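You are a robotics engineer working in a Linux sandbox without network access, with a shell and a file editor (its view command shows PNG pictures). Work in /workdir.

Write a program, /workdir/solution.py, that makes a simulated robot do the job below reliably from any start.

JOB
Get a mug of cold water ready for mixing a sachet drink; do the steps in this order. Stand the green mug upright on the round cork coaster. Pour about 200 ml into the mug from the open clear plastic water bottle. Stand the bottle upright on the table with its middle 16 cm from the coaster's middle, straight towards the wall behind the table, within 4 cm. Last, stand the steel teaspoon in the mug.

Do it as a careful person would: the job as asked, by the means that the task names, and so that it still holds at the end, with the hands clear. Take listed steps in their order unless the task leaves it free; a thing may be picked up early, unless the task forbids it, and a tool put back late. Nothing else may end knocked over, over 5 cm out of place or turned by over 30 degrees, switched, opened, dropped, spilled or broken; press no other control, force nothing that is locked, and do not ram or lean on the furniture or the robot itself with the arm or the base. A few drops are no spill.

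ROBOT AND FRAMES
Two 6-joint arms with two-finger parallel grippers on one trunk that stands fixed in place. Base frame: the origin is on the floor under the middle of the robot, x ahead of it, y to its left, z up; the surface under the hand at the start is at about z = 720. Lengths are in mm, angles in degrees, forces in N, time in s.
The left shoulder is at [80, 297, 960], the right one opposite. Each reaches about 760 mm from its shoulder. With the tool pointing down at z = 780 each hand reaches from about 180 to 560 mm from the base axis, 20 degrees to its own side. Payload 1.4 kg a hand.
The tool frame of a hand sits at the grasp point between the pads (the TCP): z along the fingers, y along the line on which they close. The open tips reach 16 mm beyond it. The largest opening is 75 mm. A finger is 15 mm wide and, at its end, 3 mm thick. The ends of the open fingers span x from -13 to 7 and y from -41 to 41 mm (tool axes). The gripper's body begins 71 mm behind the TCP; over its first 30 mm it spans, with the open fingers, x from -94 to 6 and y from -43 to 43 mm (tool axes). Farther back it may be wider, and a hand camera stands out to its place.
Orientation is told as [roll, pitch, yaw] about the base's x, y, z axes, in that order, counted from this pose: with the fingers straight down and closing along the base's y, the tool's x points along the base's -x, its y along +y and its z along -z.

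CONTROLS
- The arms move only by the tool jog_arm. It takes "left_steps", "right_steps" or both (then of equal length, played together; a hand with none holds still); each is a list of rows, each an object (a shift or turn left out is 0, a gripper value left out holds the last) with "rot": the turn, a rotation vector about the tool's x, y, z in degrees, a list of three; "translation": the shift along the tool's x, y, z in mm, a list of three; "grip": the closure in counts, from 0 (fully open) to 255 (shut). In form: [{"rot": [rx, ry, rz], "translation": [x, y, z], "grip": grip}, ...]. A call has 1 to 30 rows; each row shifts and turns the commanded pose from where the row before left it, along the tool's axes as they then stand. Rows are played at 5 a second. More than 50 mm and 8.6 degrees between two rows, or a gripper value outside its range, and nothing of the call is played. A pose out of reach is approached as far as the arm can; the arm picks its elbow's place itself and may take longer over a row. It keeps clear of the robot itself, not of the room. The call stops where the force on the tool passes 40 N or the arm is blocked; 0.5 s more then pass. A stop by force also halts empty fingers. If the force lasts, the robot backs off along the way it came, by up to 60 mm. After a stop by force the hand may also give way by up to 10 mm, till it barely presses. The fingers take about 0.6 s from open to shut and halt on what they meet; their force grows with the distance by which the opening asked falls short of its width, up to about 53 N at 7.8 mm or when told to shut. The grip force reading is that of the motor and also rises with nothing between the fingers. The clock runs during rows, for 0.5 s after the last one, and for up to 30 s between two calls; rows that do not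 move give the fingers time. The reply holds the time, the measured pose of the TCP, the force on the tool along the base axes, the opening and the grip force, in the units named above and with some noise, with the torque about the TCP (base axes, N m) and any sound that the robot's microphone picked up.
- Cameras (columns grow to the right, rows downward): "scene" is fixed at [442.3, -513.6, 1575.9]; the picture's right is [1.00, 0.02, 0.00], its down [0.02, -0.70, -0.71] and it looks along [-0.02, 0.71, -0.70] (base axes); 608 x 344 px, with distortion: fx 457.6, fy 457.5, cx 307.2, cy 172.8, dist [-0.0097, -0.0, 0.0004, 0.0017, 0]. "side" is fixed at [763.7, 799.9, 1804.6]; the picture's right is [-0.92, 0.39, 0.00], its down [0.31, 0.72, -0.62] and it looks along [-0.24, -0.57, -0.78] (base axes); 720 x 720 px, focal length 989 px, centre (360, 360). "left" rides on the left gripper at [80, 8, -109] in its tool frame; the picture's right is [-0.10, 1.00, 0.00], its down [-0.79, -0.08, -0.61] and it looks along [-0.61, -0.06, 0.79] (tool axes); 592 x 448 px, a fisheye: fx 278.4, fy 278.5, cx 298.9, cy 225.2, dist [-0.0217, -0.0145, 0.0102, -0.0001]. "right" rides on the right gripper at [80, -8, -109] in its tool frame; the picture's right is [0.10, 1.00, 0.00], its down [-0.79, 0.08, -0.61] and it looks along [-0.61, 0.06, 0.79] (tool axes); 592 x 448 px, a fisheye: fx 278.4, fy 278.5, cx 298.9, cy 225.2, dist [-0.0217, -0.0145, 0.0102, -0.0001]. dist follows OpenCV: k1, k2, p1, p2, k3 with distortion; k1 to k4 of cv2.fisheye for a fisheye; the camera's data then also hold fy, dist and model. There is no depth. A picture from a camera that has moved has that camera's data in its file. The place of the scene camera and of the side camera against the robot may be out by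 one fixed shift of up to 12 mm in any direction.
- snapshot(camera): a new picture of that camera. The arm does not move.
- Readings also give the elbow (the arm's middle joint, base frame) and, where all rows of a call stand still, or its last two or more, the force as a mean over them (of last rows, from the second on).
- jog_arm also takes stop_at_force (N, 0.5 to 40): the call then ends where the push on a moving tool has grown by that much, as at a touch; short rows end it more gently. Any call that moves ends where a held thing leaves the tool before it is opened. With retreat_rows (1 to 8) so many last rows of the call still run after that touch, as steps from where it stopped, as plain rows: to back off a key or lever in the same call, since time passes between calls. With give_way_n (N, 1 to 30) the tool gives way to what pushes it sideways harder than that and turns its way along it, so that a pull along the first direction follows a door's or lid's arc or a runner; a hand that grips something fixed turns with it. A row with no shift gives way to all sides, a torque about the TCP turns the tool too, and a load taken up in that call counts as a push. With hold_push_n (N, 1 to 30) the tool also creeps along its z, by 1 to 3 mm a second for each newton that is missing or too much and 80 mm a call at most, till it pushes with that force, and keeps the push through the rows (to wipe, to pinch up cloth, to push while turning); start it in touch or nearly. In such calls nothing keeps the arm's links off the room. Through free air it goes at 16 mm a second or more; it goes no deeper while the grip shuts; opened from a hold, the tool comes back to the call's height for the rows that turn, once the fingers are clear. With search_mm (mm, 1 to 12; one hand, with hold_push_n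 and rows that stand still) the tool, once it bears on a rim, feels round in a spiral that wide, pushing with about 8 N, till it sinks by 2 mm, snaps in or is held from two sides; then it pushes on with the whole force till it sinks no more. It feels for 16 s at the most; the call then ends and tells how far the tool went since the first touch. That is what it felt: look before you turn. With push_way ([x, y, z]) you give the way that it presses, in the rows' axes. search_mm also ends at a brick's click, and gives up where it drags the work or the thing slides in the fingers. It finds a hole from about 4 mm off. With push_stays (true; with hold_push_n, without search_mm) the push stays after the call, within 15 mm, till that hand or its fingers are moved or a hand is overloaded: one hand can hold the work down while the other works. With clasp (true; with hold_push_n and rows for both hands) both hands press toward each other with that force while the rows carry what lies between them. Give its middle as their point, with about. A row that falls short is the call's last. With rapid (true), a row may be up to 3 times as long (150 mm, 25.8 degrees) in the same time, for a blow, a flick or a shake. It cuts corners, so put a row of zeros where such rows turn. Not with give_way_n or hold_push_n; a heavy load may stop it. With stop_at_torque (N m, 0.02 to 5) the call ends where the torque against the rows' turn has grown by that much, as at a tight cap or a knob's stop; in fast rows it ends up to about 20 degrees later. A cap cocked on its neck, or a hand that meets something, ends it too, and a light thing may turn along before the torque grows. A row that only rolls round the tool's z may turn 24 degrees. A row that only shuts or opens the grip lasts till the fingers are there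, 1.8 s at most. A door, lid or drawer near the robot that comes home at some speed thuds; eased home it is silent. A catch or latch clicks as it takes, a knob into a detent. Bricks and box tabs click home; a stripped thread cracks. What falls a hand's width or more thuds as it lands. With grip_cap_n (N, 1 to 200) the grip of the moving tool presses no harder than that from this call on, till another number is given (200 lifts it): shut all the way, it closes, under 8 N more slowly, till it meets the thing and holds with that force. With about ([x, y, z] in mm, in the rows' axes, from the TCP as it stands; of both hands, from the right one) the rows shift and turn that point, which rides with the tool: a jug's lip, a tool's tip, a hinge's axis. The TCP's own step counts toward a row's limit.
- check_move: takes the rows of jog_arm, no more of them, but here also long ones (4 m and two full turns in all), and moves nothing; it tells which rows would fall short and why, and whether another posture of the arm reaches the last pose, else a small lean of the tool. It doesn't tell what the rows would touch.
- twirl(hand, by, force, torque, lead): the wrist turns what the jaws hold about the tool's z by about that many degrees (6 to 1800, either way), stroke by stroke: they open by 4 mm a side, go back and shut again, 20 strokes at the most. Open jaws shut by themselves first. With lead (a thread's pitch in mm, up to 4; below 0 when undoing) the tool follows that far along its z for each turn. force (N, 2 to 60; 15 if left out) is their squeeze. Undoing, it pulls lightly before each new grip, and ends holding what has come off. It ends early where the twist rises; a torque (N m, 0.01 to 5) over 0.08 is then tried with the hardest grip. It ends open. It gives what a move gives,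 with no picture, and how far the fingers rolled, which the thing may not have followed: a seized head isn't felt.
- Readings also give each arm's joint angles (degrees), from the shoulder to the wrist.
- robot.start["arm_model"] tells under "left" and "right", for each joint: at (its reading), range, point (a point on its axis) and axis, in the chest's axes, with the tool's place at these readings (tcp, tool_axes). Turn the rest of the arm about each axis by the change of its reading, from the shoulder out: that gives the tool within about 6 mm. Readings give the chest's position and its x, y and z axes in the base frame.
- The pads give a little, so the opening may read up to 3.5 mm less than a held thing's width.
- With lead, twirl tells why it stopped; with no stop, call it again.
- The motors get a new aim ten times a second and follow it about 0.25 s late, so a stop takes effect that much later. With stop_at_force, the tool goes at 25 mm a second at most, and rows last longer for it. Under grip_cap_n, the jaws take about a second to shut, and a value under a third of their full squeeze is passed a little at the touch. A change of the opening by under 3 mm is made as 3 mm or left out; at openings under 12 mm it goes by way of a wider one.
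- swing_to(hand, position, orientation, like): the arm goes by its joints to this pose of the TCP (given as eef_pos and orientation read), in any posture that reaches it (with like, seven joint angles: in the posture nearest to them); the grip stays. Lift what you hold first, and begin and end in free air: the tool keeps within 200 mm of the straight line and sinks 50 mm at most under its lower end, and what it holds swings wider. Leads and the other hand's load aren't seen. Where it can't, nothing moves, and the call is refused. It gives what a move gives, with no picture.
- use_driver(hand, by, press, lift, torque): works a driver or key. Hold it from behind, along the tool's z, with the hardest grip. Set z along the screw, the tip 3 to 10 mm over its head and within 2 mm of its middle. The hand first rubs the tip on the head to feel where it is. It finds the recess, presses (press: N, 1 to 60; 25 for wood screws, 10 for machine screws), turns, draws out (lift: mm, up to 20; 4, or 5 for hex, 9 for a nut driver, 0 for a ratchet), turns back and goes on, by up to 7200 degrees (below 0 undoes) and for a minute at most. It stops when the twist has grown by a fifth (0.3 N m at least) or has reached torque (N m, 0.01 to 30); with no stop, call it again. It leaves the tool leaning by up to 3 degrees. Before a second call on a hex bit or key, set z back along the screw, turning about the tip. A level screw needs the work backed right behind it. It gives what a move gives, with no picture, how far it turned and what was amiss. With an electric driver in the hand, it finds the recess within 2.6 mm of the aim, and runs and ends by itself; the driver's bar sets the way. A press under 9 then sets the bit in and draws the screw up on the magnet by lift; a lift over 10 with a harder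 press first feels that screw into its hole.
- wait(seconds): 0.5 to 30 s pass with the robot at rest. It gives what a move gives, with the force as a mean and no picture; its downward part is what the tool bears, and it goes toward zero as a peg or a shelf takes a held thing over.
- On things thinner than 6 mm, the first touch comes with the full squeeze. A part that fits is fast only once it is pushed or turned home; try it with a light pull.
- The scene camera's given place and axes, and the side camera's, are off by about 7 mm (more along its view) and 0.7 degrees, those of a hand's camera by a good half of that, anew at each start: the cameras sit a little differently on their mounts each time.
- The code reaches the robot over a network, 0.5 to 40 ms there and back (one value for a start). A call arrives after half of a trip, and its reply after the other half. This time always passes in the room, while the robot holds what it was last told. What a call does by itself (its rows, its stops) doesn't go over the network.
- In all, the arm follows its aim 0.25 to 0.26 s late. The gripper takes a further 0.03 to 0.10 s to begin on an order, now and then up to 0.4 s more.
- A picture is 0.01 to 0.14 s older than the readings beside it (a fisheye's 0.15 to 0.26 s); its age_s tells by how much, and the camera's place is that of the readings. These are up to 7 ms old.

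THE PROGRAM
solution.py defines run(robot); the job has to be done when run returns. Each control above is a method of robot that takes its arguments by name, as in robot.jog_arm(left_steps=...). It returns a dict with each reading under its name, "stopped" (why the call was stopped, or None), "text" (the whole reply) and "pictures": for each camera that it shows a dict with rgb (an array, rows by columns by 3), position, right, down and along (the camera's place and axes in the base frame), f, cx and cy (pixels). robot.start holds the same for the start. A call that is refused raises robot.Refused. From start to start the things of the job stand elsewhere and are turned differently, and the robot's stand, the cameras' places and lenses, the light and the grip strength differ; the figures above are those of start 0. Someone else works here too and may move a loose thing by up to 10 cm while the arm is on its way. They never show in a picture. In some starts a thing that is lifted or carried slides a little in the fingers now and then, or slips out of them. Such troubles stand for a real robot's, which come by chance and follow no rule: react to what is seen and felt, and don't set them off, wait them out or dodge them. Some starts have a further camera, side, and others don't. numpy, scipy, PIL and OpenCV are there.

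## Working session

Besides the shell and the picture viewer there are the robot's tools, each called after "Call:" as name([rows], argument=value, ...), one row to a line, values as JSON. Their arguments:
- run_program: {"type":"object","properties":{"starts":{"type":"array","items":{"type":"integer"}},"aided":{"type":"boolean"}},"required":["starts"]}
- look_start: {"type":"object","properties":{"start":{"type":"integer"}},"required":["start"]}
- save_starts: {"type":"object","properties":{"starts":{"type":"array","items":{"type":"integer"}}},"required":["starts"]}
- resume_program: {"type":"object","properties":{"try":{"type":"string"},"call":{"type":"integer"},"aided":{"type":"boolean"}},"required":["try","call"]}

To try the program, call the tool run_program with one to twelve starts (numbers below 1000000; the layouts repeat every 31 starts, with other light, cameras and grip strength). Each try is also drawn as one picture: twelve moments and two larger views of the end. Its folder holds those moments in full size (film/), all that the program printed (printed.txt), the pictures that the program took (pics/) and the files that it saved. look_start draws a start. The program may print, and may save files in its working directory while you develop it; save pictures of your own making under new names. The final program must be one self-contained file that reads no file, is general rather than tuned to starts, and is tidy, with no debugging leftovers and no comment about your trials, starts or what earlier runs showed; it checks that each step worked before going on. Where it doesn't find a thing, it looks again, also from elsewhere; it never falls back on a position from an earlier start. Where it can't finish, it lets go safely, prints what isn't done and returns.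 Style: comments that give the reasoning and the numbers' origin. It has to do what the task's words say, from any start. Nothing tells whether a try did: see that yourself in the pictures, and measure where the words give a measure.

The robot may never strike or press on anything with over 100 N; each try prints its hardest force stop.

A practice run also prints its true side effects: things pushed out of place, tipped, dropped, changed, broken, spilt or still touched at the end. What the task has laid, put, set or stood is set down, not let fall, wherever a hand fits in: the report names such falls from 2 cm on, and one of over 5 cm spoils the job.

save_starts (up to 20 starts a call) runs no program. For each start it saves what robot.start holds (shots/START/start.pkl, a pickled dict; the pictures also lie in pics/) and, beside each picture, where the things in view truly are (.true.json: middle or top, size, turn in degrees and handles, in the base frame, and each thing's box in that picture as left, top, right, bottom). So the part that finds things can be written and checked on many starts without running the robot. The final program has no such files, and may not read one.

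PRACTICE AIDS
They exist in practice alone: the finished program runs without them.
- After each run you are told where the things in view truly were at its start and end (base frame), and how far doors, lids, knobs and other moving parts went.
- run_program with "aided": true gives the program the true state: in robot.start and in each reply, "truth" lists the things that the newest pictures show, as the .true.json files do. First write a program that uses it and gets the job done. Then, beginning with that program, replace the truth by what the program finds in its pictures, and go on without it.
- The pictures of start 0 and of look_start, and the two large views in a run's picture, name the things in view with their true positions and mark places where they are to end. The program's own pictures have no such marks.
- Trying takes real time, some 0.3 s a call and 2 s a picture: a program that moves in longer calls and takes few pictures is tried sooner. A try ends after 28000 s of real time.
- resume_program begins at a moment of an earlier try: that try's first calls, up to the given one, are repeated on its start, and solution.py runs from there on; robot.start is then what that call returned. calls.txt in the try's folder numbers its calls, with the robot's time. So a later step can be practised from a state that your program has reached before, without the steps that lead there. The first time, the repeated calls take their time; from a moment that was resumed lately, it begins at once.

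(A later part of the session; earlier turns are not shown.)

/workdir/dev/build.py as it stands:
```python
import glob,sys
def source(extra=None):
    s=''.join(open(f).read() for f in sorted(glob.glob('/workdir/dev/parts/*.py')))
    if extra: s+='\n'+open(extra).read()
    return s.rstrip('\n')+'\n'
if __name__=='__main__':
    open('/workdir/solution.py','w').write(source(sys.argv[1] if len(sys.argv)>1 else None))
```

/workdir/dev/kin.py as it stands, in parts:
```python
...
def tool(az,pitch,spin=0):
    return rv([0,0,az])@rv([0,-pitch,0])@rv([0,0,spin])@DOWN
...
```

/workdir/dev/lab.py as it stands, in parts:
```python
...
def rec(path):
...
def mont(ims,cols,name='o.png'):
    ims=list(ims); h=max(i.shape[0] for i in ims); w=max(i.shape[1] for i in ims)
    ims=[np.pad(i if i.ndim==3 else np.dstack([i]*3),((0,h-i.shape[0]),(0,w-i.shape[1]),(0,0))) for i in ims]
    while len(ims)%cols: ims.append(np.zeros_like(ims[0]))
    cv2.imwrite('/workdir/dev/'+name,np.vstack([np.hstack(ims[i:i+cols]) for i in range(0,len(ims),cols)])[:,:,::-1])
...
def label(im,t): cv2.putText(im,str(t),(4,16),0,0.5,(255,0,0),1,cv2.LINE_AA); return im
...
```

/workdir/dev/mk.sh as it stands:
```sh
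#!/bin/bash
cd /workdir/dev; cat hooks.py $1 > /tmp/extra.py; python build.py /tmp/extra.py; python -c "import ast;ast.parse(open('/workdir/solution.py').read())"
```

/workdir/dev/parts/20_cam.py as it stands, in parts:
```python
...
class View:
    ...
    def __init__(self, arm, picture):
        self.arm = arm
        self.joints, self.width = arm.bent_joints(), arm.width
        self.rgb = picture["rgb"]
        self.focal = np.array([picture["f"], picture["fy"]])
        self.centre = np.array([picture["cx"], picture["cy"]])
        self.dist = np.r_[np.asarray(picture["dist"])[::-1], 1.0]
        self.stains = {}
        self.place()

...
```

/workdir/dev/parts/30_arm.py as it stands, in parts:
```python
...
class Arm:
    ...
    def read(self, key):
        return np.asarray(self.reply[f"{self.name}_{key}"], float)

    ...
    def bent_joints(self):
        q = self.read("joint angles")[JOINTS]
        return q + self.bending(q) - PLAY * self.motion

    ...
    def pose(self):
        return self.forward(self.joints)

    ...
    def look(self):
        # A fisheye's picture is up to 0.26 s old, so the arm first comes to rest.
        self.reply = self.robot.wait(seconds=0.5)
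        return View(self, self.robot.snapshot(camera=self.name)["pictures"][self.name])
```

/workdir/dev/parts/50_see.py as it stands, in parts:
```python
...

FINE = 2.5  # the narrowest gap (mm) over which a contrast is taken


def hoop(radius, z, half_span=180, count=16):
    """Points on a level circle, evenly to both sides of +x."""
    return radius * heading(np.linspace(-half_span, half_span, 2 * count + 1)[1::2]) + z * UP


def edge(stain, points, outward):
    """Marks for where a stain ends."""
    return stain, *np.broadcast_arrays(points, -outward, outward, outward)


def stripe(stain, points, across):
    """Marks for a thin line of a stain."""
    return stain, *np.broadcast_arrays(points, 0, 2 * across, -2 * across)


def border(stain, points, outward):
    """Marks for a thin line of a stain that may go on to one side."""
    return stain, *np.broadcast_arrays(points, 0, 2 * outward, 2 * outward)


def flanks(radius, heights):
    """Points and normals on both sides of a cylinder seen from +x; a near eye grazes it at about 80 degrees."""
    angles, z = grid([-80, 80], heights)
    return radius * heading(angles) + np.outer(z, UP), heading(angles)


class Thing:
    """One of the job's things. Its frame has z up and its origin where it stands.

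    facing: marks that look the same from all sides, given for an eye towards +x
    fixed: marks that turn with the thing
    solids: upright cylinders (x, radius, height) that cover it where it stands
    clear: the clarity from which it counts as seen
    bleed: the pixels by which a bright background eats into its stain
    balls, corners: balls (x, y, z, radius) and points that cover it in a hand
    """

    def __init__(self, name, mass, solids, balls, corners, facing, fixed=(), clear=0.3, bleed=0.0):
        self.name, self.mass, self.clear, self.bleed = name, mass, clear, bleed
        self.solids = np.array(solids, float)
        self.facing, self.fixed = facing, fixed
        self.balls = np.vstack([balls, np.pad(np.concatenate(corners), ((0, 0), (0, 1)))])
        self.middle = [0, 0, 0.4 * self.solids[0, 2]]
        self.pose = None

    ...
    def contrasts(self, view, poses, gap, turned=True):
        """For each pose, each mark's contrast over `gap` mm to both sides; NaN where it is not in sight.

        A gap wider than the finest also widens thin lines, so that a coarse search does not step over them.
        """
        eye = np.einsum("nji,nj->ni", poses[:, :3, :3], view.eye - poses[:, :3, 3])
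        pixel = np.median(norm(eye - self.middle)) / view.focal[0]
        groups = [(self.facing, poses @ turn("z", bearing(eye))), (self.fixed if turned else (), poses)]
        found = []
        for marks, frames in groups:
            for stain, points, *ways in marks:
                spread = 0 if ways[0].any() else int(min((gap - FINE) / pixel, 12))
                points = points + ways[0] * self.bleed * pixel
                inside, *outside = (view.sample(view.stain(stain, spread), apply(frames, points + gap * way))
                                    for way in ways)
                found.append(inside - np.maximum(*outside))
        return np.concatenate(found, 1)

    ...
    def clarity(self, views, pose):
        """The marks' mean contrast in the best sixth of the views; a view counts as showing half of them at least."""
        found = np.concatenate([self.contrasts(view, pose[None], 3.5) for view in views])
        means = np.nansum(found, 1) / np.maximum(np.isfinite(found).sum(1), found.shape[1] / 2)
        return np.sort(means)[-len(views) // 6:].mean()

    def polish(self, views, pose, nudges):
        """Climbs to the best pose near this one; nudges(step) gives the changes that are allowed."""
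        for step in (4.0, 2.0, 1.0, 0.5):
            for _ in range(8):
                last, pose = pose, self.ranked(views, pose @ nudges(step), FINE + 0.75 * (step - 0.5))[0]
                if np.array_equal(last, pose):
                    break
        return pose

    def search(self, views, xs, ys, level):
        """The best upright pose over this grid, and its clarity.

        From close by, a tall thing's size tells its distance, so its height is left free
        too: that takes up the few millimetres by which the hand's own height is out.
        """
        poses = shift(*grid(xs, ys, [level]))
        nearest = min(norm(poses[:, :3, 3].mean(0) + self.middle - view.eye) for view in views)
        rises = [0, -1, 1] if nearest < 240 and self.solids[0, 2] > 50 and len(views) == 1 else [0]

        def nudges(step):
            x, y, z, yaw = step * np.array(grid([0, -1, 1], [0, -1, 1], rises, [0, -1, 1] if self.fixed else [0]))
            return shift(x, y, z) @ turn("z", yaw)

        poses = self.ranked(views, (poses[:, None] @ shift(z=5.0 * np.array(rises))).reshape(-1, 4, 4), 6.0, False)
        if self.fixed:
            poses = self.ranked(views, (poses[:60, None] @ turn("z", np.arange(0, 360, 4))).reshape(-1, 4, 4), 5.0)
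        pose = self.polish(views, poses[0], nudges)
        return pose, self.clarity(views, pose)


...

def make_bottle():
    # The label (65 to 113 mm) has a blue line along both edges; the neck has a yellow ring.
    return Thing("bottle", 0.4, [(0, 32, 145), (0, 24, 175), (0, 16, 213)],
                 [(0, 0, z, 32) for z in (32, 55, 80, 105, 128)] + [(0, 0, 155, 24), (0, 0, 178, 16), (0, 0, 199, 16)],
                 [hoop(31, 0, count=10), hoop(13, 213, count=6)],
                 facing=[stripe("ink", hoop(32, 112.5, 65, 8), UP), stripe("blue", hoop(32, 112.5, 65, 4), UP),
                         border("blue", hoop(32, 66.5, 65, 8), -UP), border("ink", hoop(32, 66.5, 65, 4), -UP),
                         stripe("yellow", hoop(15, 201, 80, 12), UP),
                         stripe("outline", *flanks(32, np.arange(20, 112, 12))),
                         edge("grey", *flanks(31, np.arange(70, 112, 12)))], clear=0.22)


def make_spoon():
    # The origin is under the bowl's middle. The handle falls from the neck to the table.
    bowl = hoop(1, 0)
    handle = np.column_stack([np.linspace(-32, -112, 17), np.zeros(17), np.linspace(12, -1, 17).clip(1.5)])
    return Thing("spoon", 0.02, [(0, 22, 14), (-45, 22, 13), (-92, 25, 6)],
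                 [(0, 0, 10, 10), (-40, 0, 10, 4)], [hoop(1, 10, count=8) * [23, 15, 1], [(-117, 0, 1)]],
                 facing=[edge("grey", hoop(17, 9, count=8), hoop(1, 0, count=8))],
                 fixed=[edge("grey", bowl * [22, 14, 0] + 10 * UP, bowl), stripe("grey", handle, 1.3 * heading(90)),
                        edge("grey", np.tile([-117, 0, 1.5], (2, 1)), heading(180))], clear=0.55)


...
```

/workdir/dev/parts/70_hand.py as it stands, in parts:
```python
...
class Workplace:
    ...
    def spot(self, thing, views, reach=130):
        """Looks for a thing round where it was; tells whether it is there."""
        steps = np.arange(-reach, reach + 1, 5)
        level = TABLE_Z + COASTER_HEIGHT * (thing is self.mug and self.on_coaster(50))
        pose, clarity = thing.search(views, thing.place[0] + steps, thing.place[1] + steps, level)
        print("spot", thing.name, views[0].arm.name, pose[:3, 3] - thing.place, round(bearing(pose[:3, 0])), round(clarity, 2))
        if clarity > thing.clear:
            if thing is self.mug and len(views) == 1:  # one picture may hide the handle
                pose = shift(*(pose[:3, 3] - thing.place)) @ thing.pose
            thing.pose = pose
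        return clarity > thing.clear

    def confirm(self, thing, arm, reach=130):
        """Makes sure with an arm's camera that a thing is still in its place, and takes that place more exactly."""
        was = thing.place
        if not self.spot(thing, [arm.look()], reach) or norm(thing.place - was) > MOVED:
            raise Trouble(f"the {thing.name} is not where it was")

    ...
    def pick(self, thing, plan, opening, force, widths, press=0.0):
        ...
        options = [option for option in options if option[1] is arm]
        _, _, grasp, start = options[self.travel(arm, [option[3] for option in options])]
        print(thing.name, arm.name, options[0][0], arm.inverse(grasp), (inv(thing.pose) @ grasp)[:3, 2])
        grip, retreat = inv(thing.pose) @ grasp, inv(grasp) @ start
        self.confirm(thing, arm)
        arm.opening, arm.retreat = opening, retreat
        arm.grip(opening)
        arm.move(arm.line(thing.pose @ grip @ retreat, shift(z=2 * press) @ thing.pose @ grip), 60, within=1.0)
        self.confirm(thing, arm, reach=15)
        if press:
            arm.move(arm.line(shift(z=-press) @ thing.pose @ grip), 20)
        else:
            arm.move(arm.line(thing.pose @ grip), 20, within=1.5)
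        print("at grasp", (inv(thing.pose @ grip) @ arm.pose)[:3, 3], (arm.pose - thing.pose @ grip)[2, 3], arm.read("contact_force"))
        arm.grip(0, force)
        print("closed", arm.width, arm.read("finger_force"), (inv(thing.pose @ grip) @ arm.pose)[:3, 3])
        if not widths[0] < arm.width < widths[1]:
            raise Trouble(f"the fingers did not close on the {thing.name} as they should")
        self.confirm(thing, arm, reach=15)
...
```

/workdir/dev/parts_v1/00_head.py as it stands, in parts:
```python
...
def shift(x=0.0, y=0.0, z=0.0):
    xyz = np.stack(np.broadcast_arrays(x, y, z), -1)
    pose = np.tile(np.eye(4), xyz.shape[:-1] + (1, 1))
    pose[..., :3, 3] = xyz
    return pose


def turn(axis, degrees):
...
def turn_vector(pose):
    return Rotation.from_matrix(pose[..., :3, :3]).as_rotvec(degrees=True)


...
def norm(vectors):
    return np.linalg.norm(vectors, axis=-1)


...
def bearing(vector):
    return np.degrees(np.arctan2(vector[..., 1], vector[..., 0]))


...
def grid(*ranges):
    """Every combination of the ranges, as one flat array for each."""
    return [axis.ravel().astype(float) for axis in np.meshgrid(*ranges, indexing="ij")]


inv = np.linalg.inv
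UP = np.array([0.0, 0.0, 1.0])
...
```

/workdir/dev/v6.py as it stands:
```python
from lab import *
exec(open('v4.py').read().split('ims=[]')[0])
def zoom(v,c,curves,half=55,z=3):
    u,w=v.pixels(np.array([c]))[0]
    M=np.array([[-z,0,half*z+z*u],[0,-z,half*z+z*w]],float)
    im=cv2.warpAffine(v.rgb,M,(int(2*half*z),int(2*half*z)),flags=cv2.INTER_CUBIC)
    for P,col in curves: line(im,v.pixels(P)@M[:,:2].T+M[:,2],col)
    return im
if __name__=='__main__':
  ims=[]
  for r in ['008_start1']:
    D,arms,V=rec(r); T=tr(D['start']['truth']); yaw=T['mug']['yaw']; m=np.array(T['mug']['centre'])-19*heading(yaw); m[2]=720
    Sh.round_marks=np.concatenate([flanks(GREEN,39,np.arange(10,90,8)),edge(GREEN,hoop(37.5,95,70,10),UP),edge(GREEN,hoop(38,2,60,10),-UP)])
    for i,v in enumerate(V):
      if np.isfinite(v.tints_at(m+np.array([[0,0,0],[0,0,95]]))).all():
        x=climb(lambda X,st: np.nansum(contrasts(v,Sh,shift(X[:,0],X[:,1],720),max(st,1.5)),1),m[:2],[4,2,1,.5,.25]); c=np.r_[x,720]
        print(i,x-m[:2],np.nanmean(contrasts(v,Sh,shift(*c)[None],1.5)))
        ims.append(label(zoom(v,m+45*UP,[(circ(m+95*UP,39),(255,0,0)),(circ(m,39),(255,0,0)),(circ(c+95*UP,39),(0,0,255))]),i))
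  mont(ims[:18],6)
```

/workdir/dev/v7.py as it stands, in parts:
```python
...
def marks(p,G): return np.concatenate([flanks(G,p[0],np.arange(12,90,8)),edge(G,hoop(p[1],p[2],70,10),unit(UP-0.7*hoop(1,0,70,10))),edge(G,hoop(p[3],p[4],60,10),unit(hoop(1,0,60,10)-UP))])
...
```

View /workdir/dev/o.png

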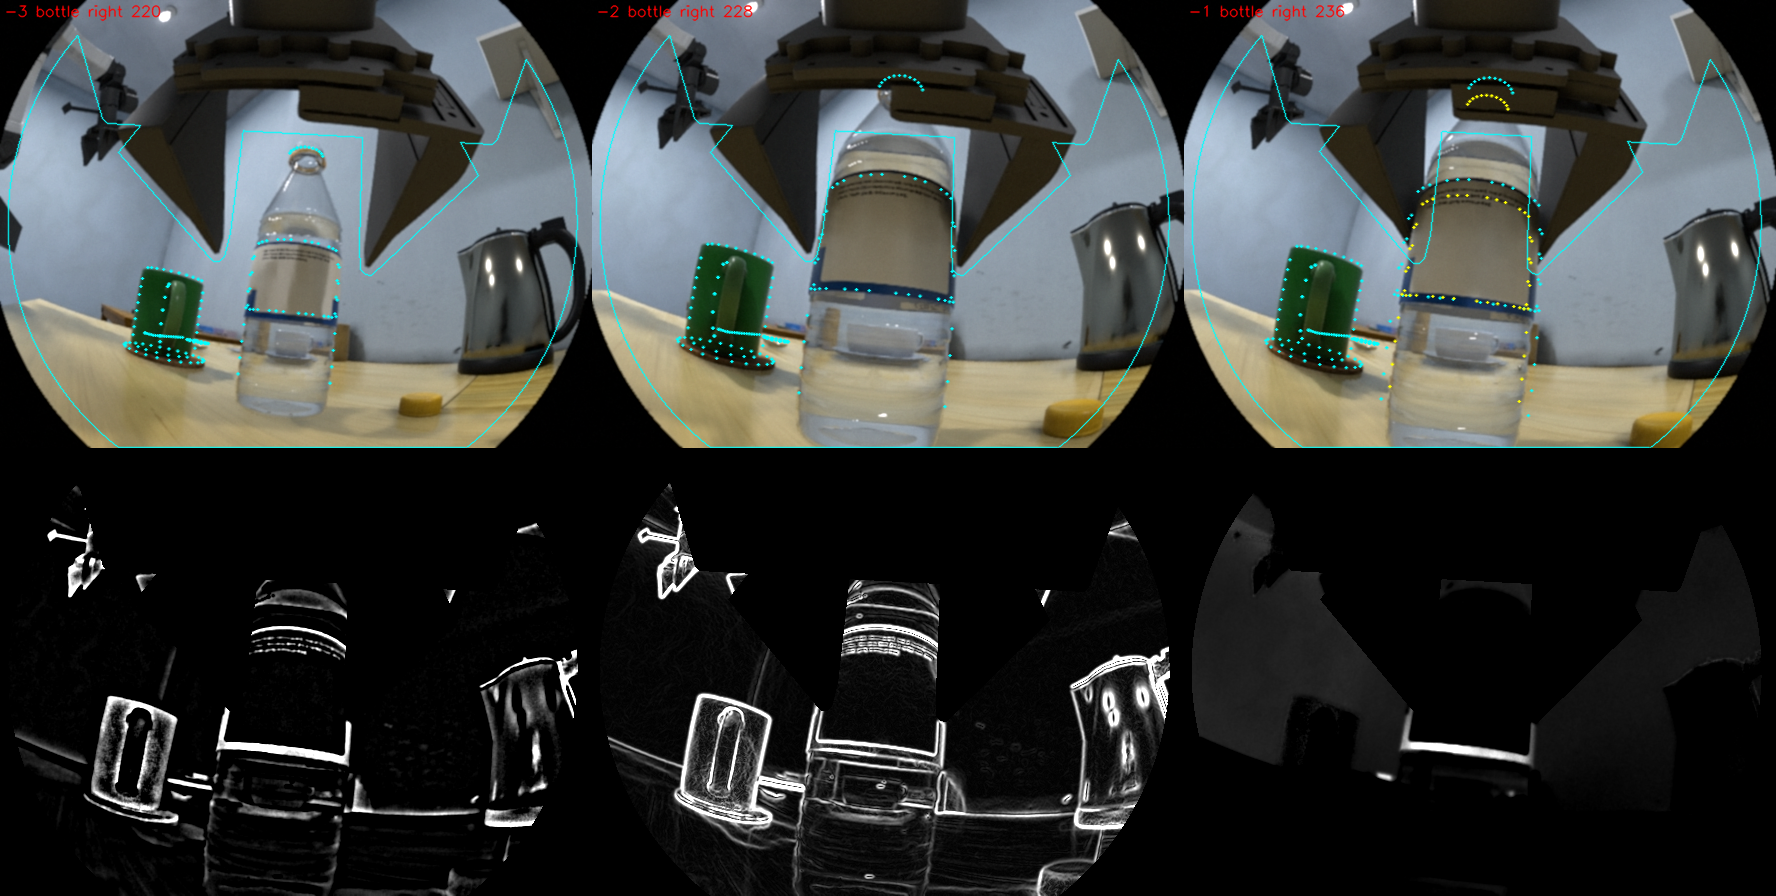

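```bash
cd /workdir/dev && python - <<'E'
p='parts/50_see.py'; s=open(p).read()
s=s.replace('''    fixed: marks that turn with the thing
''','''    fixed: marks that turn with the thing
    close, gripped: what takes the place of `facing` from close by, and between the fingers
''')
s=s.replace('''facing, fixed=(), clear=0.3, bleed=0.0):''','''facing, fixed=(), close=(), gripped=(),
                 clear=0.3, bleed=0.0):''')
s=s.replace('''        self.facing, self.fixed = facing, fixed
''','''        self.facing, self.fixed, self.close, self.gripped = facing, fixed, close or facing, gripped or facing
''')
s=s.replace('''        pixel = np.median(norm(eye - self.middle)) / view.focal[0]
        groups = [(self.facing, poses @ turn("z", bearing(eye))), (self.fixed if turned else (), poses)]
        found = []
''','''        distance = np.median(norm(eye - self.middle))
        facing = self.gripped if view.held is self else self.close if distance < CLOSE else self.facing
        groups = [(facing, poses @ turn("z", bearing(eye))), (self.fixed if turned else (), poses)]
        found, pixel = [], distance / view.focal[0]
''')
s=s.replace("nearest < 240","nearest < CLOSE").replace('''FINE = 2.5  # the narrowest gap (mm) over which a contrast is taken
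''','''FINE = 2.5     # the narrowest gap over which a contrast is taken
CLOSE = 250.0  # within this distance a pixel is under a millimetre wide
''')
i=s.index('        found = np.concatenate([self.contrasts(view, pose[None], 3.5)'); j=s.index('    def polish')
s=s[:i]+'''        found = [self.contrasts(view, pose[None], 3.5) for view in views]
        means = sorted(np.nansum(marks) / max(np.isfinite(marks).sum(), marks.size / 2) for marks in found)
        return np.mean(means[-len(views) // 6:])

'''+s[j:]
i=s.index('def make_bottle'); j=s.index('def make_spoon')
s=s[:i]+'''def make_bottle(sx=1.05, sy=0.9):
    # The label (65 to 113 mm) has a navy line along both edges; the neck has a yellow ring.
    # From afar the label shows against the table. From close by the wall is behind it, but
    # the lines are sharp. The fingers squeeze the bottle a tenth narrower.
    ring = stripe("yellow", hoop(15, 201, 80, 12), UP)
    lines = [stripe("ink", hoop(32, 112.5, 65, 12), 0.7 * UP), border("ink", hoop(32, 66.5, 65, 4), -UP),
             border("blue", hoop(32, 66.5, 65, 8), -UP), stripe("outline", *flanks(32, np.arange(20, 112, 10)))]
    return Thing("bottle", 0.4, [(0, 32, 145), (0, 24, 175), (0, 16, 213)],
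                 [(0, 0, z, 32) for z in (32, 55, 80, 105, 128)] + [(0, 0, 155, 24), (0, 0, 178, 16), (0, 0, 199, 16)],
                 [hoop(31, 0, count=10), hoop(13, 213, count=6)],
                 facing=[ring, edge("grey", *flanks(31, np.arange(68, 112, 5))), stripe("ink", hoop(32, 112.5, 55, 4), UP),
                         border("ink", hoop(32, 66.5, 55, 4), -UP), border("blue", hoop(32, 66.5, 55, 4), -UP)],
                 close=[ring, *lines], gripped=[(stain, points * [sx, sy, 1], *ways) for stain, points, *ways in lines],
                 clear=0.22)


'''+s[j:]
open(p,'w').write(s)
p='parts/20_cam.py'; s=open(p).read()
s=s.replace("self.joints, self.width = arm.bent_joints(), arm.width","self.joints, self.width, self.held = arm.bent_joints(), arm.width, arm.held")
open(p,'w').write(s)
E
cat > v15.py <<'E'
from lab import *
for r,idx in (('013_start3',[-1]),('012_start3',[30,31,32,33,59,60])):
    D,arms,V=rec(r)
    v0=V[-2] if r[:3]=='013' else V[29]
    b=make_bottle(); p,c=b.search([v0],489+np.arange(-15,16,5),-125+np.arange(-15,16,5),720); print('open',p[:3,3],c,(inv(v0.tool)@p)[:3,3])
    h=inv(v0.tool)@p
    for i in idx:
        v=V[i]
        for sx,sy in ((1,.9),(1,.92),(1.05,.9),(1.1,.9),(1.05,.88)):
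            b=make_bottle(sx,sy); v.held=b
            def nudges(step):
                x,y,z,tip=grid(*[[0,-step,step]]*4); return inv(h)@shift(x,y/2,z)@turn('y',.6*tip)@h
            q=b.polish([v],v.tool@h,nudges); ch=inv(v.tool)@q@inv(h)
            print(i,sx,sy,ch[:3,3],turn_vector(ch)[1].round(1),round(b.clarity([v],q),2),end=' | ')
        print()
E
python v15.py; python v14.py 2>&1 | grep -A6 "^bottle" | cut -c1-330 | grep -v "^coaster\|^spoon\|^mug" | head -24
```

```text
open [ 488.  -127.   717.5] 0.45221173135857834 [92.74 -1.76 28.99]
-1 1 0.9 [ 5.44  2.25 -0.53] 0.3 0.55 | -1 1 0.92 [3.98 2.25 1.  ] 0.6 0.56 | -1 1.05 0.9 [5.87 2.25 0.92] 2.1 0.56 | -1 1.1 0.9 [5.94 2.5  1.94] 2.4 0.55 | -1 1.05 0.88 [5.94 2.   0.96] 3.3 0.57 | 
open [ 488.5 -127.5  718. ] 0.553959202122044 [101.66  -0.63  28.65]
30 1 0.9 [ 0.46  1.   -0.01] 0.6 0.54 | 30 1 0.92 [-0.03  1.    0.  ] -0.9 0.55 | 30 1.05 0.9 [0.41 1.25 0.99] 0.6 0.53 | 30 1.1 0.9 [2.92 1.   0.44] 1.8 0.47 | 30 1.05 0.88 [ 2.96  0.75 -1.09] 1.2 0.5 | 
31 1 0.9 [-1.23  2.5  -0.94] -4.2 0.55 | 31 1 0.92 [-0.35  1.    0.66] -0.3 0.57 | 31 1.05 0.9 [-1.33  2.5   0.61] -3.0 0.55 | 31 1.1 0.9 [-1.44  2.5   2.43] -1.8 0.54 | 31 1.05 0.88 [ 3.24  1.   -0.68] 2.4 0.49 | 
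32 1 0.9 [ 0.35  1.   -0.08] 0.6 0.68 | 32 1 0.92 [-0.6   1.25 -0.02] -1.5 0.69 | 32 1.05 0.9 [0.34 1.   0.96] 1.2 0.68 | 32 1.1 0.9 [1.38 1.   0.9 ] 0.6 0.62 | 32 1.05 0.88 [ 2.73  0.75 -0.67] 1.8 0.6 | 
33 1 0.9 [-0.7   2.5  -2.51] -7.2 0.55 | 33 1 0.92 [-0.07  1.25  0.  ] -1.8 0.58 | 33 1.05 0.9 [0.4  1.   1.49] 0.3 0.51 | 33 1.1 0.9 [-1.42  2.5  -0.17] -6.9 0.52 | 33 1.05 0.88 [-0.86 -0.25 -1.56] -6.6 0.5 | 
59 1 0.9 [ 0.71  1.   -0.45] -1.2 0.66 | 59 1 0.92 [0.06 1.   0.47] -1.8 0.68 | 59 1.05 0.9 [0.65 1.   0.52] -1.2 0.64 | 59 1.1 0.9 [2.   0.75 1.  ] -0.6 0.61 | 59 1.05 0.88 [ 2.87  0.75 -0.1 ] 1.5 0.6 | 
60 1 0.9 [-0.19  1.   -0.38] -3.3 0.61 | 60 1 0.92 [-0.85  1.    1.01] -2.4 0.6 | 60 1.05 0.9 [-1.18  2.5   0.59] -4.8 0.49 | 60 1.1 0.9 [0.1  1.   2.06] -1.2 0.53 | 60 1.05 0.88 [0.76 1.   0.99] 0.0 0.53 | 
bottle 0.48 [-3.5  0.5  0. ] mug 0.7 [-4.44  0.47  1.  ] coaster 0.65 [-5.5  0.5  0. ] spoon 0.84 [-6.05 -0.47 -0.5 ] 
bottle 0.54 [-2.5 -1.   0. ] mug 0.67 [-0.68  0.72 -1.5 ] coaster 0.64 [-4.5 -2.   0. ] spoon 0.8 [-5.04 -3.85  0.5 ] 
bottle 0.54 [-1.5 -1.   0. ] mug 0.75 [-2.4  -1.93  2.  ] coaster 0.66 [-3. -3.  0.] spoon 0.87 [-5.86 -3.16  0.5 ] 
bottle 0.47 [-2.   4.5  0. ] mug 0.66 [-3.14  6.6   0.  ] coaster 0.64 [-3.5  4.5  0. ] spoon 0.81 [-4.18  2.61  1.5 ] 
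bottle 0.52 [ 0.  -1.5  0. ] mug 0.73 [-0.61 -2.38  1.  ] coaster 0.6 [-2.5 -3.5  0. ] spoon 0.81 [-4.1 -2.8  0.5] 
bottle 53 err [1.58 3.6  4.95 5.59] bad [[33.80088756231114, 0.08765881969815209], [109.79184851344839, 0.23248219040204893]] true [0.09 0.33 0.43 0.51] false [0.11 0.28 0.42]
[[  4.27   1.12   3.04   4.27   1.58   3.2    3.54   2.24   3.04 109.79]
 [  0.     0.     0.    -0.5    0.5    1.5   -0.5   -1.    -2.5    2.  ]
 [  0.4    0.41   0.54   0.45   0.44   0.41   0.5    0.52   0.44   0.23]
 [  0.32   0.11   0.29   0.08   0.37   0.36   0.26   0.11   0.23   0.23]
 [228.36 219.63 218.44 207.56 206.57 196.36 227.44 219.06 199.73 124.66]]
```

```bash
cd /workdir/dev && python - <<'E'
p='parts/50_see.py'; s=open(p).read()
s=s.replace("def make_bottle(sx=1.05, sy=0.9)","def make_bottle()").replace("[sx, sy, 1]","[1, 0.92, 1]").replace("a tenth narrower","8 % narrower").replace("clear=0.22","clear=0.25")
open(p,'w').write(s)
p='parts/70_hand.py'; s=open(p).read()
s=s.replace('''            if thing is self.mug and len(views) == 1:  # one picture may hide the handle
''','''            # A single picture may hide the mug's handle, or leave open whether it is in front or behind.
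            if thing is self.mug and len(views) == 1 and norm(turn_vector(inv(thing.pose) @ pose)) > 25:
''')
s=s.replace('''        self.confirm(thing, arm, reach=15)
        arm.held, arm.in_hand, arm.borne = thing, inv(arm.pose) @ thing.pose, 0.0
''','''        arm.held, arm.borne = thing, 0.0
        self.spot(thing, [arm.look()], reach=10)
        arm.in_hand = inv(arm.pose) @ thing.pose
        print("in grip", (inv(thing.pose) @ arm.pose @ inv(grip))[:3, 3], (arm.in_hand @ grip)[:3, 3])
''')
open(p,'w').write(s)
E
./mk.sh r1.py
```

```text
(no output)
```

Call:
run_program(starts=[3,0], aided=true)

```text
start 3: the program ran to its end; ended at 502 s after 338 calls; force stops 0; side effects: none; picture: runs/014_start3/film.png
truly, at the start (base frame, mm): mug middle [651.0, -27.0, 767.0], turned -110.0 degrees; coaster top [470.0, 67.0, 726.0], turned -90.0 degrees; water bottle middle [489.0, -123.0, 826.0], turned 77.0 degrees; pale worktable top top [627.0, -290.0, 720.0], turned -90.0 degrees; teaspoon middle [559.0, 275.0, 727.0], turned -40.0 degrees; coaster middle [470.0, 67.0, 723.0], turned -90.0 degrees
truly, at the end (base frame, mm): mug middle [464.0, 50.0, 773.0], turned -111.0 degrees; coaster top [470.0, 67.0, 726.0], turned -90.0 degrees; water bottle middle [624.0, 61.0, 826.0], turned 85.0 degrees; pale worktable top top [627.0, -290.0, 720.0], turned -90.0 degrees; teaspoon middle [469.0, 49.0, 795.0], turned 79.0 degrees
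truly, parts that move: kettle switch turns from 0 (shut) to 14 (open) degrees: 0 at the start, 0 to 0 on the way, 0 at the end; kettle lid turns from 0 (shut) to 78 (open) degrees: -0 at the start, -0 to -0 on the way, -0 at the end
 [ 9.7 -4.3 -0.8]
closed 7.7 52.5 [-0.58 -0.34  0.05]
spot mug left [ 6.16 -4.59  1.  ] -105 0.71
in grip [-2.37 -6.26  0.34] [-2.17 -2.42  3.06]
hold mug [ 0.97  0.   -1.58] -2.4 0.73 7.7
hold mug [0.99 0.   0.54] -0.9 0.71 7.7
watch 45.0 330.0 30.0 73.5136535985135
spot coaster right [-2.5 -2.5  0. ] 0 0.49
hold mug [1.04 0.   0.04] -1.8 0.74 7.7
down [ 1.12 -0.44  3.43] [-0.8  1.   0. ]
down [ 2.4  -0.06  3.66] [1.8 0.1 4.9]
spot mug left [5.2  0.51 3.5 ] -111 0.82
spot mug right [ 1.59  3.53 -3.5 ] 7 0.49
off coaster [6.79 4.04 6.  ]
bottle right 45.99981276967963 [ 12.76  42.7  131.38 -66.95  58.76  -8.43] [ 0.68  0.68 -0.26]
spot bottle right [-3.  -3.5  0.5] 0 0.42
spot bottle right [-0.5 -1.  -0.5] 0 0.52
at grasp [ 0.63 -1.15 -0.35] -0.5167653535459067 [-0.5  1.8  0.5]
closed 57.2 22.5 [ 1.45 -1.02 -0.36]
spot bottle right [2.5 1.5 1. ] 0 0.53
in grip [-1.99 -2.63 -1.84] [-2.56  0.64  2.46]
hold bottle [ 0.17 -0.   -0.58] -0.6 0.55 57.2
hold bottle [ 0.46 -0.   -0.53] 0.9 0.47 57.2
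weigh [0.37 0.54 0.42]
pour 0.0 45.0 35.19836157239316 0.42418122945968834 [-0.07  0.04 -0.03 -0.51 -0.07  0.02]
watch -30.0 270.0 68.0 89.77765374193652
spot mug left [-34.97 -81.     0.  ] 92 0.18
watch -75.0 330.0 60.0 83.08664146043446
spot mug left [-3.26 -4.51  0.  ] -108 0.41
hold bottle [ 1.27  0.   -1.59] -1.5 0.63 57.2
weigh [0.25 0.43 0.29]
weigh [0.26 0.48 0.29]
round 69.35396766786191 83.76477206751657 84.03484816625469 poured 128.2768884567828 lag 0.07506986347192424
hold bottle [-0.17  0.   -0.08] -0.6 0.54 57.2
weigh [0.31 0.36 0.24]
weigh [0.2  0.33 0.27]
round 75.68970220404465 86.8702806429189 87.24903756815867 poured 176.8579898317065 lag 1.0775553448053614
hold bottle [ 0.06  0.   -0.96] -2.1 0.52 57.2
down [-0.37  0.02  3.29] [-5.5 -2.9  0.3]
down [-2.34 -1.17 -2.82] [-4.7 -1.8 -0.1]
spot bottle right [-2.5 -2.5 -2. ] 0 0.45
bottle off [-2.5 -2.5 -2. ]
spoon left 33.9619432464262 [ -4.15  49.16  94.87  15.07  71.32 -40.2 ] [ 0.47  0.   -0.88]
spot spoon left [-0.62 -0.79  0.  ] -40 0.91
spot spoon left [0.7  0.06 0.  ] -40 0.76
at grasp [ 0.22 -0.96  0.8 ] -0.8044372521886771 [-6.  -0.4  2.5]
closed 6.6 53.0 [-0.11  0.    0.72]
spot spoon left [-5. -5.  0.] -44 0.33
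in grip [ 0.4  -0.22 -0.73] [ 0.11 -0.   -0.72]
hold spoon [11.08  0.    1.99] 29.4 0.69 6.6
hold spoon [10.6   0.    1.56] 28.2 0.64 6.6
watch 90.0 270.0 40.0 91.35084805164807
spot mug right [1.79 6.03 0.  ] 44 0.55
hold spoon [11.48 -0.    4.48] -1.5 0.06 6.6
dipped [-1.  -0.2  0.4]

start 0: the program crashed; ended at 505 s after 353 calls; force stops 0; side effects: none; picture: runs/014_start0/film.png
truly, at the start (base frame, mm): mug middle [603.0, 147.0, 767.0], turned 125.0 degrees; coaster top [465.0, 122.0, 726.0], turned -90.0 degrees; water bottle middle [446.0, -44.0, 826.0], turned 159.0 degrees; pale worktable top top [628.0, -340.0, 720.0], turned -90.0 degrees; teaspoon middle [403.0, 314.0, 727.0], turned -82.0 degrees; lid middle [550.0, -250.0, 726.0], turned -90.0 degrees; coaster middle [465.0, 122.0, 723.0], turned -90.0 degrees; kettle base middle [730.0, -480.0, 732.0], turned -90.0 degrees; drink sachet middle [604.0, -649.0, 725.0], turned 82.0 degrees; kettle lid middle [830.0, -298.0, 926.0], turned to -0.0 degrees (shut 0.0, open 78.0); electric kettle middle [830.0, -333.0, 829.0], turned -90.0 degrees; kettle switch middle [830.0, -404.0, 937.0], turned to 0.0 degrees (shut 0.0, open 14.0)
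truly, at the end (base frame, mm): mug middle [442.0, 138.0, 773.0], turned 118.0 degrees; coaster top [465.0, 122.0, 726.0], turned -90.0 degrees; water bottle middle [631.0, 127.0, 827.0], turned 141.0 degrees; pale worktable top top [628.0, -340.0, 720.0], turned -90.0 degrees; teaspoon middle [403.0, 314.0, 727.0], turned -82.0 degrees; coaster middle [465.0, 122.0, 723.0], turned -90.0 degrees; cup middle [751.0, 139.0, 755.0], turned 115.0 degrees; saucer middle [757.0, 127.0, 729.0], turned -90.0 degrees; drink sachet middle [747.0, 254.0, 725.0], turned -87.0 degrees; tear strip middle [788.0, 256.0, 725.0], turned -87.0 degrees; lid middle [550.0, -250.0, 726.0], turned -90.0 degrees; bamboo pot middle [957.0, 147.0, 770.0], turned 70.0 degrees
truly, parts that move: kettle lid turns from 0 (shut) to 78 (open) degrees: -0 at the start, -0 to -0 on the way, -0 at the end; kettle switch turns from 0 (shut) to 14 (open) degrees: 0 at the start, 0 to 0 on the way, 0 at the end
2.33   2.84   6.  ]
bottle right 45.04762609070184 [ 18.53  37.5  136.84 -62.16  43.17 -16.38] [ 0.37  0.89 -0.26]
spot bottle right [ 2.   0.5 -2.5] 0 0.49
spot bottle right [-1.   0.  -0.5] 0 0.41
at grasp [-0.13  1.15 -0.21] 0.1808668045991908 [ 0.7 -1.9 -1.3]
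closed 57.6 21.4 [-1.25  0.06 -0.19]
spot bottle right [0.5 2.5 2. ] 0 0.45
in grip [-0.63 -2.58 -0.75] [-1.33  0.44  2.08]
hold bottle [-0.94  0.   -0.73] -4.2 0.5 56.4
hold bottle [-1.63  0.   -0.42] -5.1 0.49 56.4
weigh [0.48 0.46 0.32]
pour 90.0 -30.0 35.532500467421414 0.32704188373743065 [ 0.13  0.15  0.6   0.86 -0.1  -0.13]
watch -30.0 400.0 52.0 80.93827176171317
spot mug left [3.2  0.78 0.  ] 115 0.49
hold bottle [-2.08  0.   -0.32] -6.0 0.59 56.4
weigh [0.32 0.64 0.39]
weigh [0.38 0.53 0.4 ]
round 74.31693261129286 87.98364864564368 87.93024417890405 poured -64.15651235959602 lag 4.0
hold bottle [-0.52  0.    5.76] -8.4 0.39 55.4
weigh [0.35 0.7  0.35]
weigh [0.34 0.75 0.35]
round 71.27873868227601 89.19355733152587 89.45118752207496 poured -27.368817529636825 lag 8.0
hold bottle [ 0.43 -0.    1.81] -10.2 0.56 55.4
weigh [0.19 0.5  0.26]
weigh [0.31 0.53 0.22]
round 73.07147163422084 94.78523844061498 94.91087136294354 poured 61.08605682433599 lag 9.797084077882303
hold bottle [-0.09 -0.    6.32] -7.5 0.43 55.4
weigh [0.   0.41 0.11]
weigh [0.11 0.29 0.09]
round 76.98815436273267 100.58161778050972 101.41497026436734 poured 216.04551431975017 lag 8.559500763889403
hold bottle [ 0.27 -0.    3.51] -12.9 0.39 55.2
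down [-0.24  0.18  0.57] [-0.6 -1.5  1.3]
down [-1.47 -0.63 -2.5 ] [2.1 0.8 0.8]
spot bottle right [13.5 10.  -5. ] 0 0.43
Traceback (most recent call last):
  File "solution.py", line 1299, in run
    job.pour(); parkall(job); TAG[0]='peek1'
    ~~~~~~~~^^
  File "solution.py", line 1184, in pour
    self.stand_bottle(arm)
    ~~~~~~~~~~~~~~~~~^^^^^
  File "solution.py", line 1187, in stand_bottle
    self.set_down(arm, self.carry(arm, self.bottle_goal()))
    ~~~~~~~~~~~~~^^^^^^^^^^^^^^^^^^^^^^^^^^^^^^^^^^^^^^^^^^
  File "solution.py", line 1050, in set_down
    self.confirm(thing, arm)
    ~~~~~~~~~~~~^^^^^^^^^^^^
  File "solution.py", line 920, in confirm
    raise Trouble(f"the {thing.name} is not where it was")
<run_path>.Trouble: the bottle is not where it was
```

```bash
cd /workdir/dev && python - <<'E'
from lab import *
for r in ('014_start3','014_start0'):
    D,arms,V=rec(r)
    print(r,' '.join(f"{i}:{v.tag[:5]}{v.arm.name[0]}{(v.extra['held'] or '')[:1].upper()}" for i,v in enumerate(V) if i>=22))
E
head -30 ../runs/014_start0/printed.txt | tail -22; sed -n 10,14p ../runs/014_start3/printed.txt
```

```text
014_start3 22:mugl 23:mugl 24:muglM 25:muglM 26:muglM 27:mugr 28:muglM 29:mugl 30:mugr 31:peek0l 32:peek0l 33:peek0l 34:peek0r 35:peek0r 36:bottlr 37:bottlr 38:bottlrB 39:bottlrB 40:bottlrB 41:bottll 42:bottll 43:pourrB 44:pourl 45:pourl 46:pourl 47:pourl 48:pourl 49:pourl 50:pourrB 51:pourl 52:pourl 53:pourl 54:pourl 55:pourl 56:pourl 57:afterrB 58:afterr 59:peek1l 60:peek1l 61:peek1l 62:peek1r 63:peek1r 64:peek1r 65:spoonl 66:spoonl 67:spoonlS 68:spoonlS 69:spoonlS 70:spoonr 71:spoonlS 72:spoonr 73:spoonlS 74:spoonr 75:spoonl 76:spoonr
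014_start0 22:mugl 23:mugl 24:muglM 25:muglM 26:muglM 27:mugr 28:muglM 29:mugl 30:mugr 31:peek0l 32:peek0l 33:peek0l 34:peek0r 35:peek0r 36:bottlr 37:bottlr 38:bottlrB 39:bottlrB 40:bottlrB 41:bottll 42:pourrB 43:pourl 44:pourl 45:pourl 46:pourl 47:pourl 48:pourl 49:pourrB 50:pourl 51:pourl 52:pourl 53:pourl 54:pourl 55:pourl 56:pourrB 57:pourl 58:pourl 59:pourl 60:pourl 61:pourl 62:pourl 63:pourrB 64:pourl 65:pourl 66:pourl 67:pourl 68:pourl 69:pourl 70:afterrB 71:afterr
spoon [407.76 267.79 720.  ] -82.00000000000003
mug left 51.387858082364225 [20.61 55.   71.37 15.99 89.05 -1.66] [-0.52 -0.34 -0.79]
spot mug left [ 5.23  0.57 -7.  ] 122 0.78
spot mug left [-1.57 -1.88  2.5 ] 120 0.72
at grasp [ 0.05 -0.29  0.04] -0.06177354339070007 [ 1.2  0.2 -2. ]
closed 7.2 52.8 [-1.    0.87 -0.64]
spot mug left [ 7.34 -1.41 -1.5 ] 114 0.79
in grip [4.91 4.84 2.87] [-0.62  1.42  3.81]
hold mug [-0.04  0.   -0.  ] -0.3 0.79 7.2
hold mug [ 0. -0.  0.] -0.0 0.8 7.2
watch 60.0 400.0 30.0 62.89595390584066
spot coaster right [-1.5 -3.5  0. ] 0 0.52
hold mug [ 0.01 -0.   -0.5 ] -0.3 0.8 7.2
down [ 1.71 -1.01  5.81] [-0.4  0.1 -1.2]
down [-6.24  2.47 -4.55] [ 0.6 -1.1  1.1]
spot mug left [-7.22  2.4  -5.  ] 114 0.74
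spot mug right [-5.1   0.44  5.  ] 117 0.76
off coaster [-12.33   2.84   6.  ]
bottle right 45.04762609070184 [ 18.53  37.5  136.84 -62.16  43.17 -16.38] [ 0.37  0.89 -0.26]
spot bottle right [ 2.   0.5 -2.5] 0 0.49
spot bottle right [-1.   0.  -0.5] 0 0.41
at grasp [-0.13  1.15 -0.21] 0.1808668045991908 [ 0.7 -1.9 -1.3]
mug left 50.091776482585225 [25.18 70.06 47.73 12.86 97.88  6.46] [-0.05  0.76 -0.64]
spot mug left [ 1.79 -1.98  0.5 ] -111 0.81
spot mug left [-1.54  0.94 -0.5 ] -110 0.79
at grasp [-0.56 -0.23 -0.22] 0.5746330226850205 [ 9.7 -4.3 -0.8]
closed 7.7 52.5 [-0.58 -0.34  0.05]
```

View /workdir/runs/014_start3/film.png

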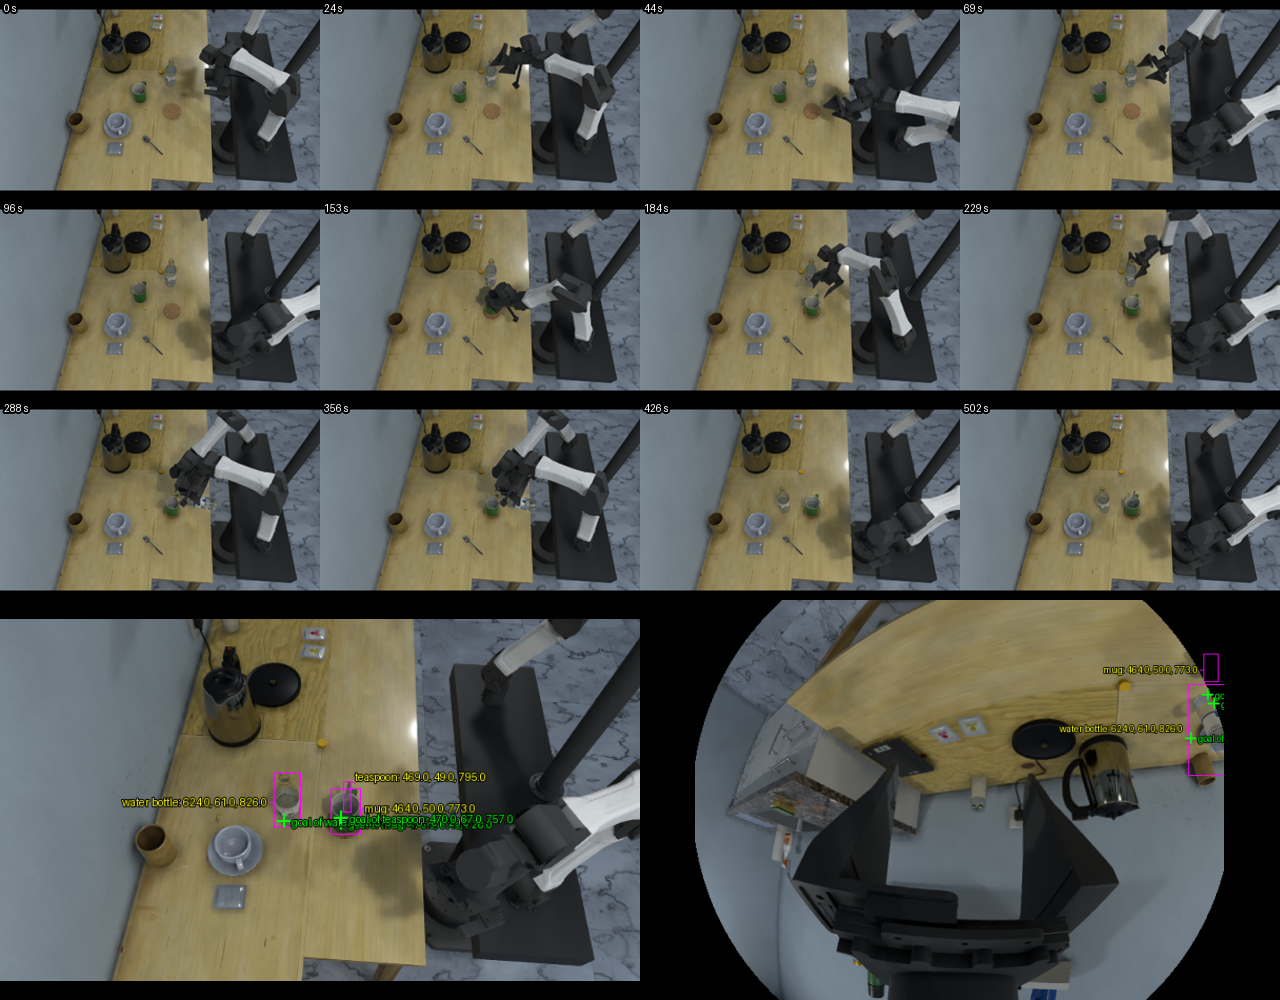

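```bash
cd /workdir/dev && cat > v12.py <<'E'
from lab import *
from v6 import zoom
def mz(v,i,size=300,curves=()):
    m=v.extra['things']['mug'][:3,3]; half=278*58/norm(v.eye-m-95*UP)
    im=zoom(v,m+88*UP,curves,half=half,z=size/2/half); im=np.uint8((im*(215/np.percentile(im,98))).clip(0,255))
    o=v.extra['other']; return label(im,f"{i} {v.tag} "+(f"{np.degrees(np.arccos(o[1][2,2])):.1f}" if o[0] else ''))
if __name__=='__main__':
    ims=[]
    for r,idx in zip(sys.argv[1::2],sys.argv[2::2]):
        D,arms,V=rec(r); ims+=[mz(V[i],i) for i in eval(idx)]
    mont(ims,6)
E
python v12.py 014_start3 "[31,32,33,59,60,61,41,44,46,47,48,49,52,53,54,55,56,70]" 014_start0 "[31,32,33,41,43,45,46,47,48,53,54,55,58,59,60,61,62,69]"
```

```text
(no output)
```

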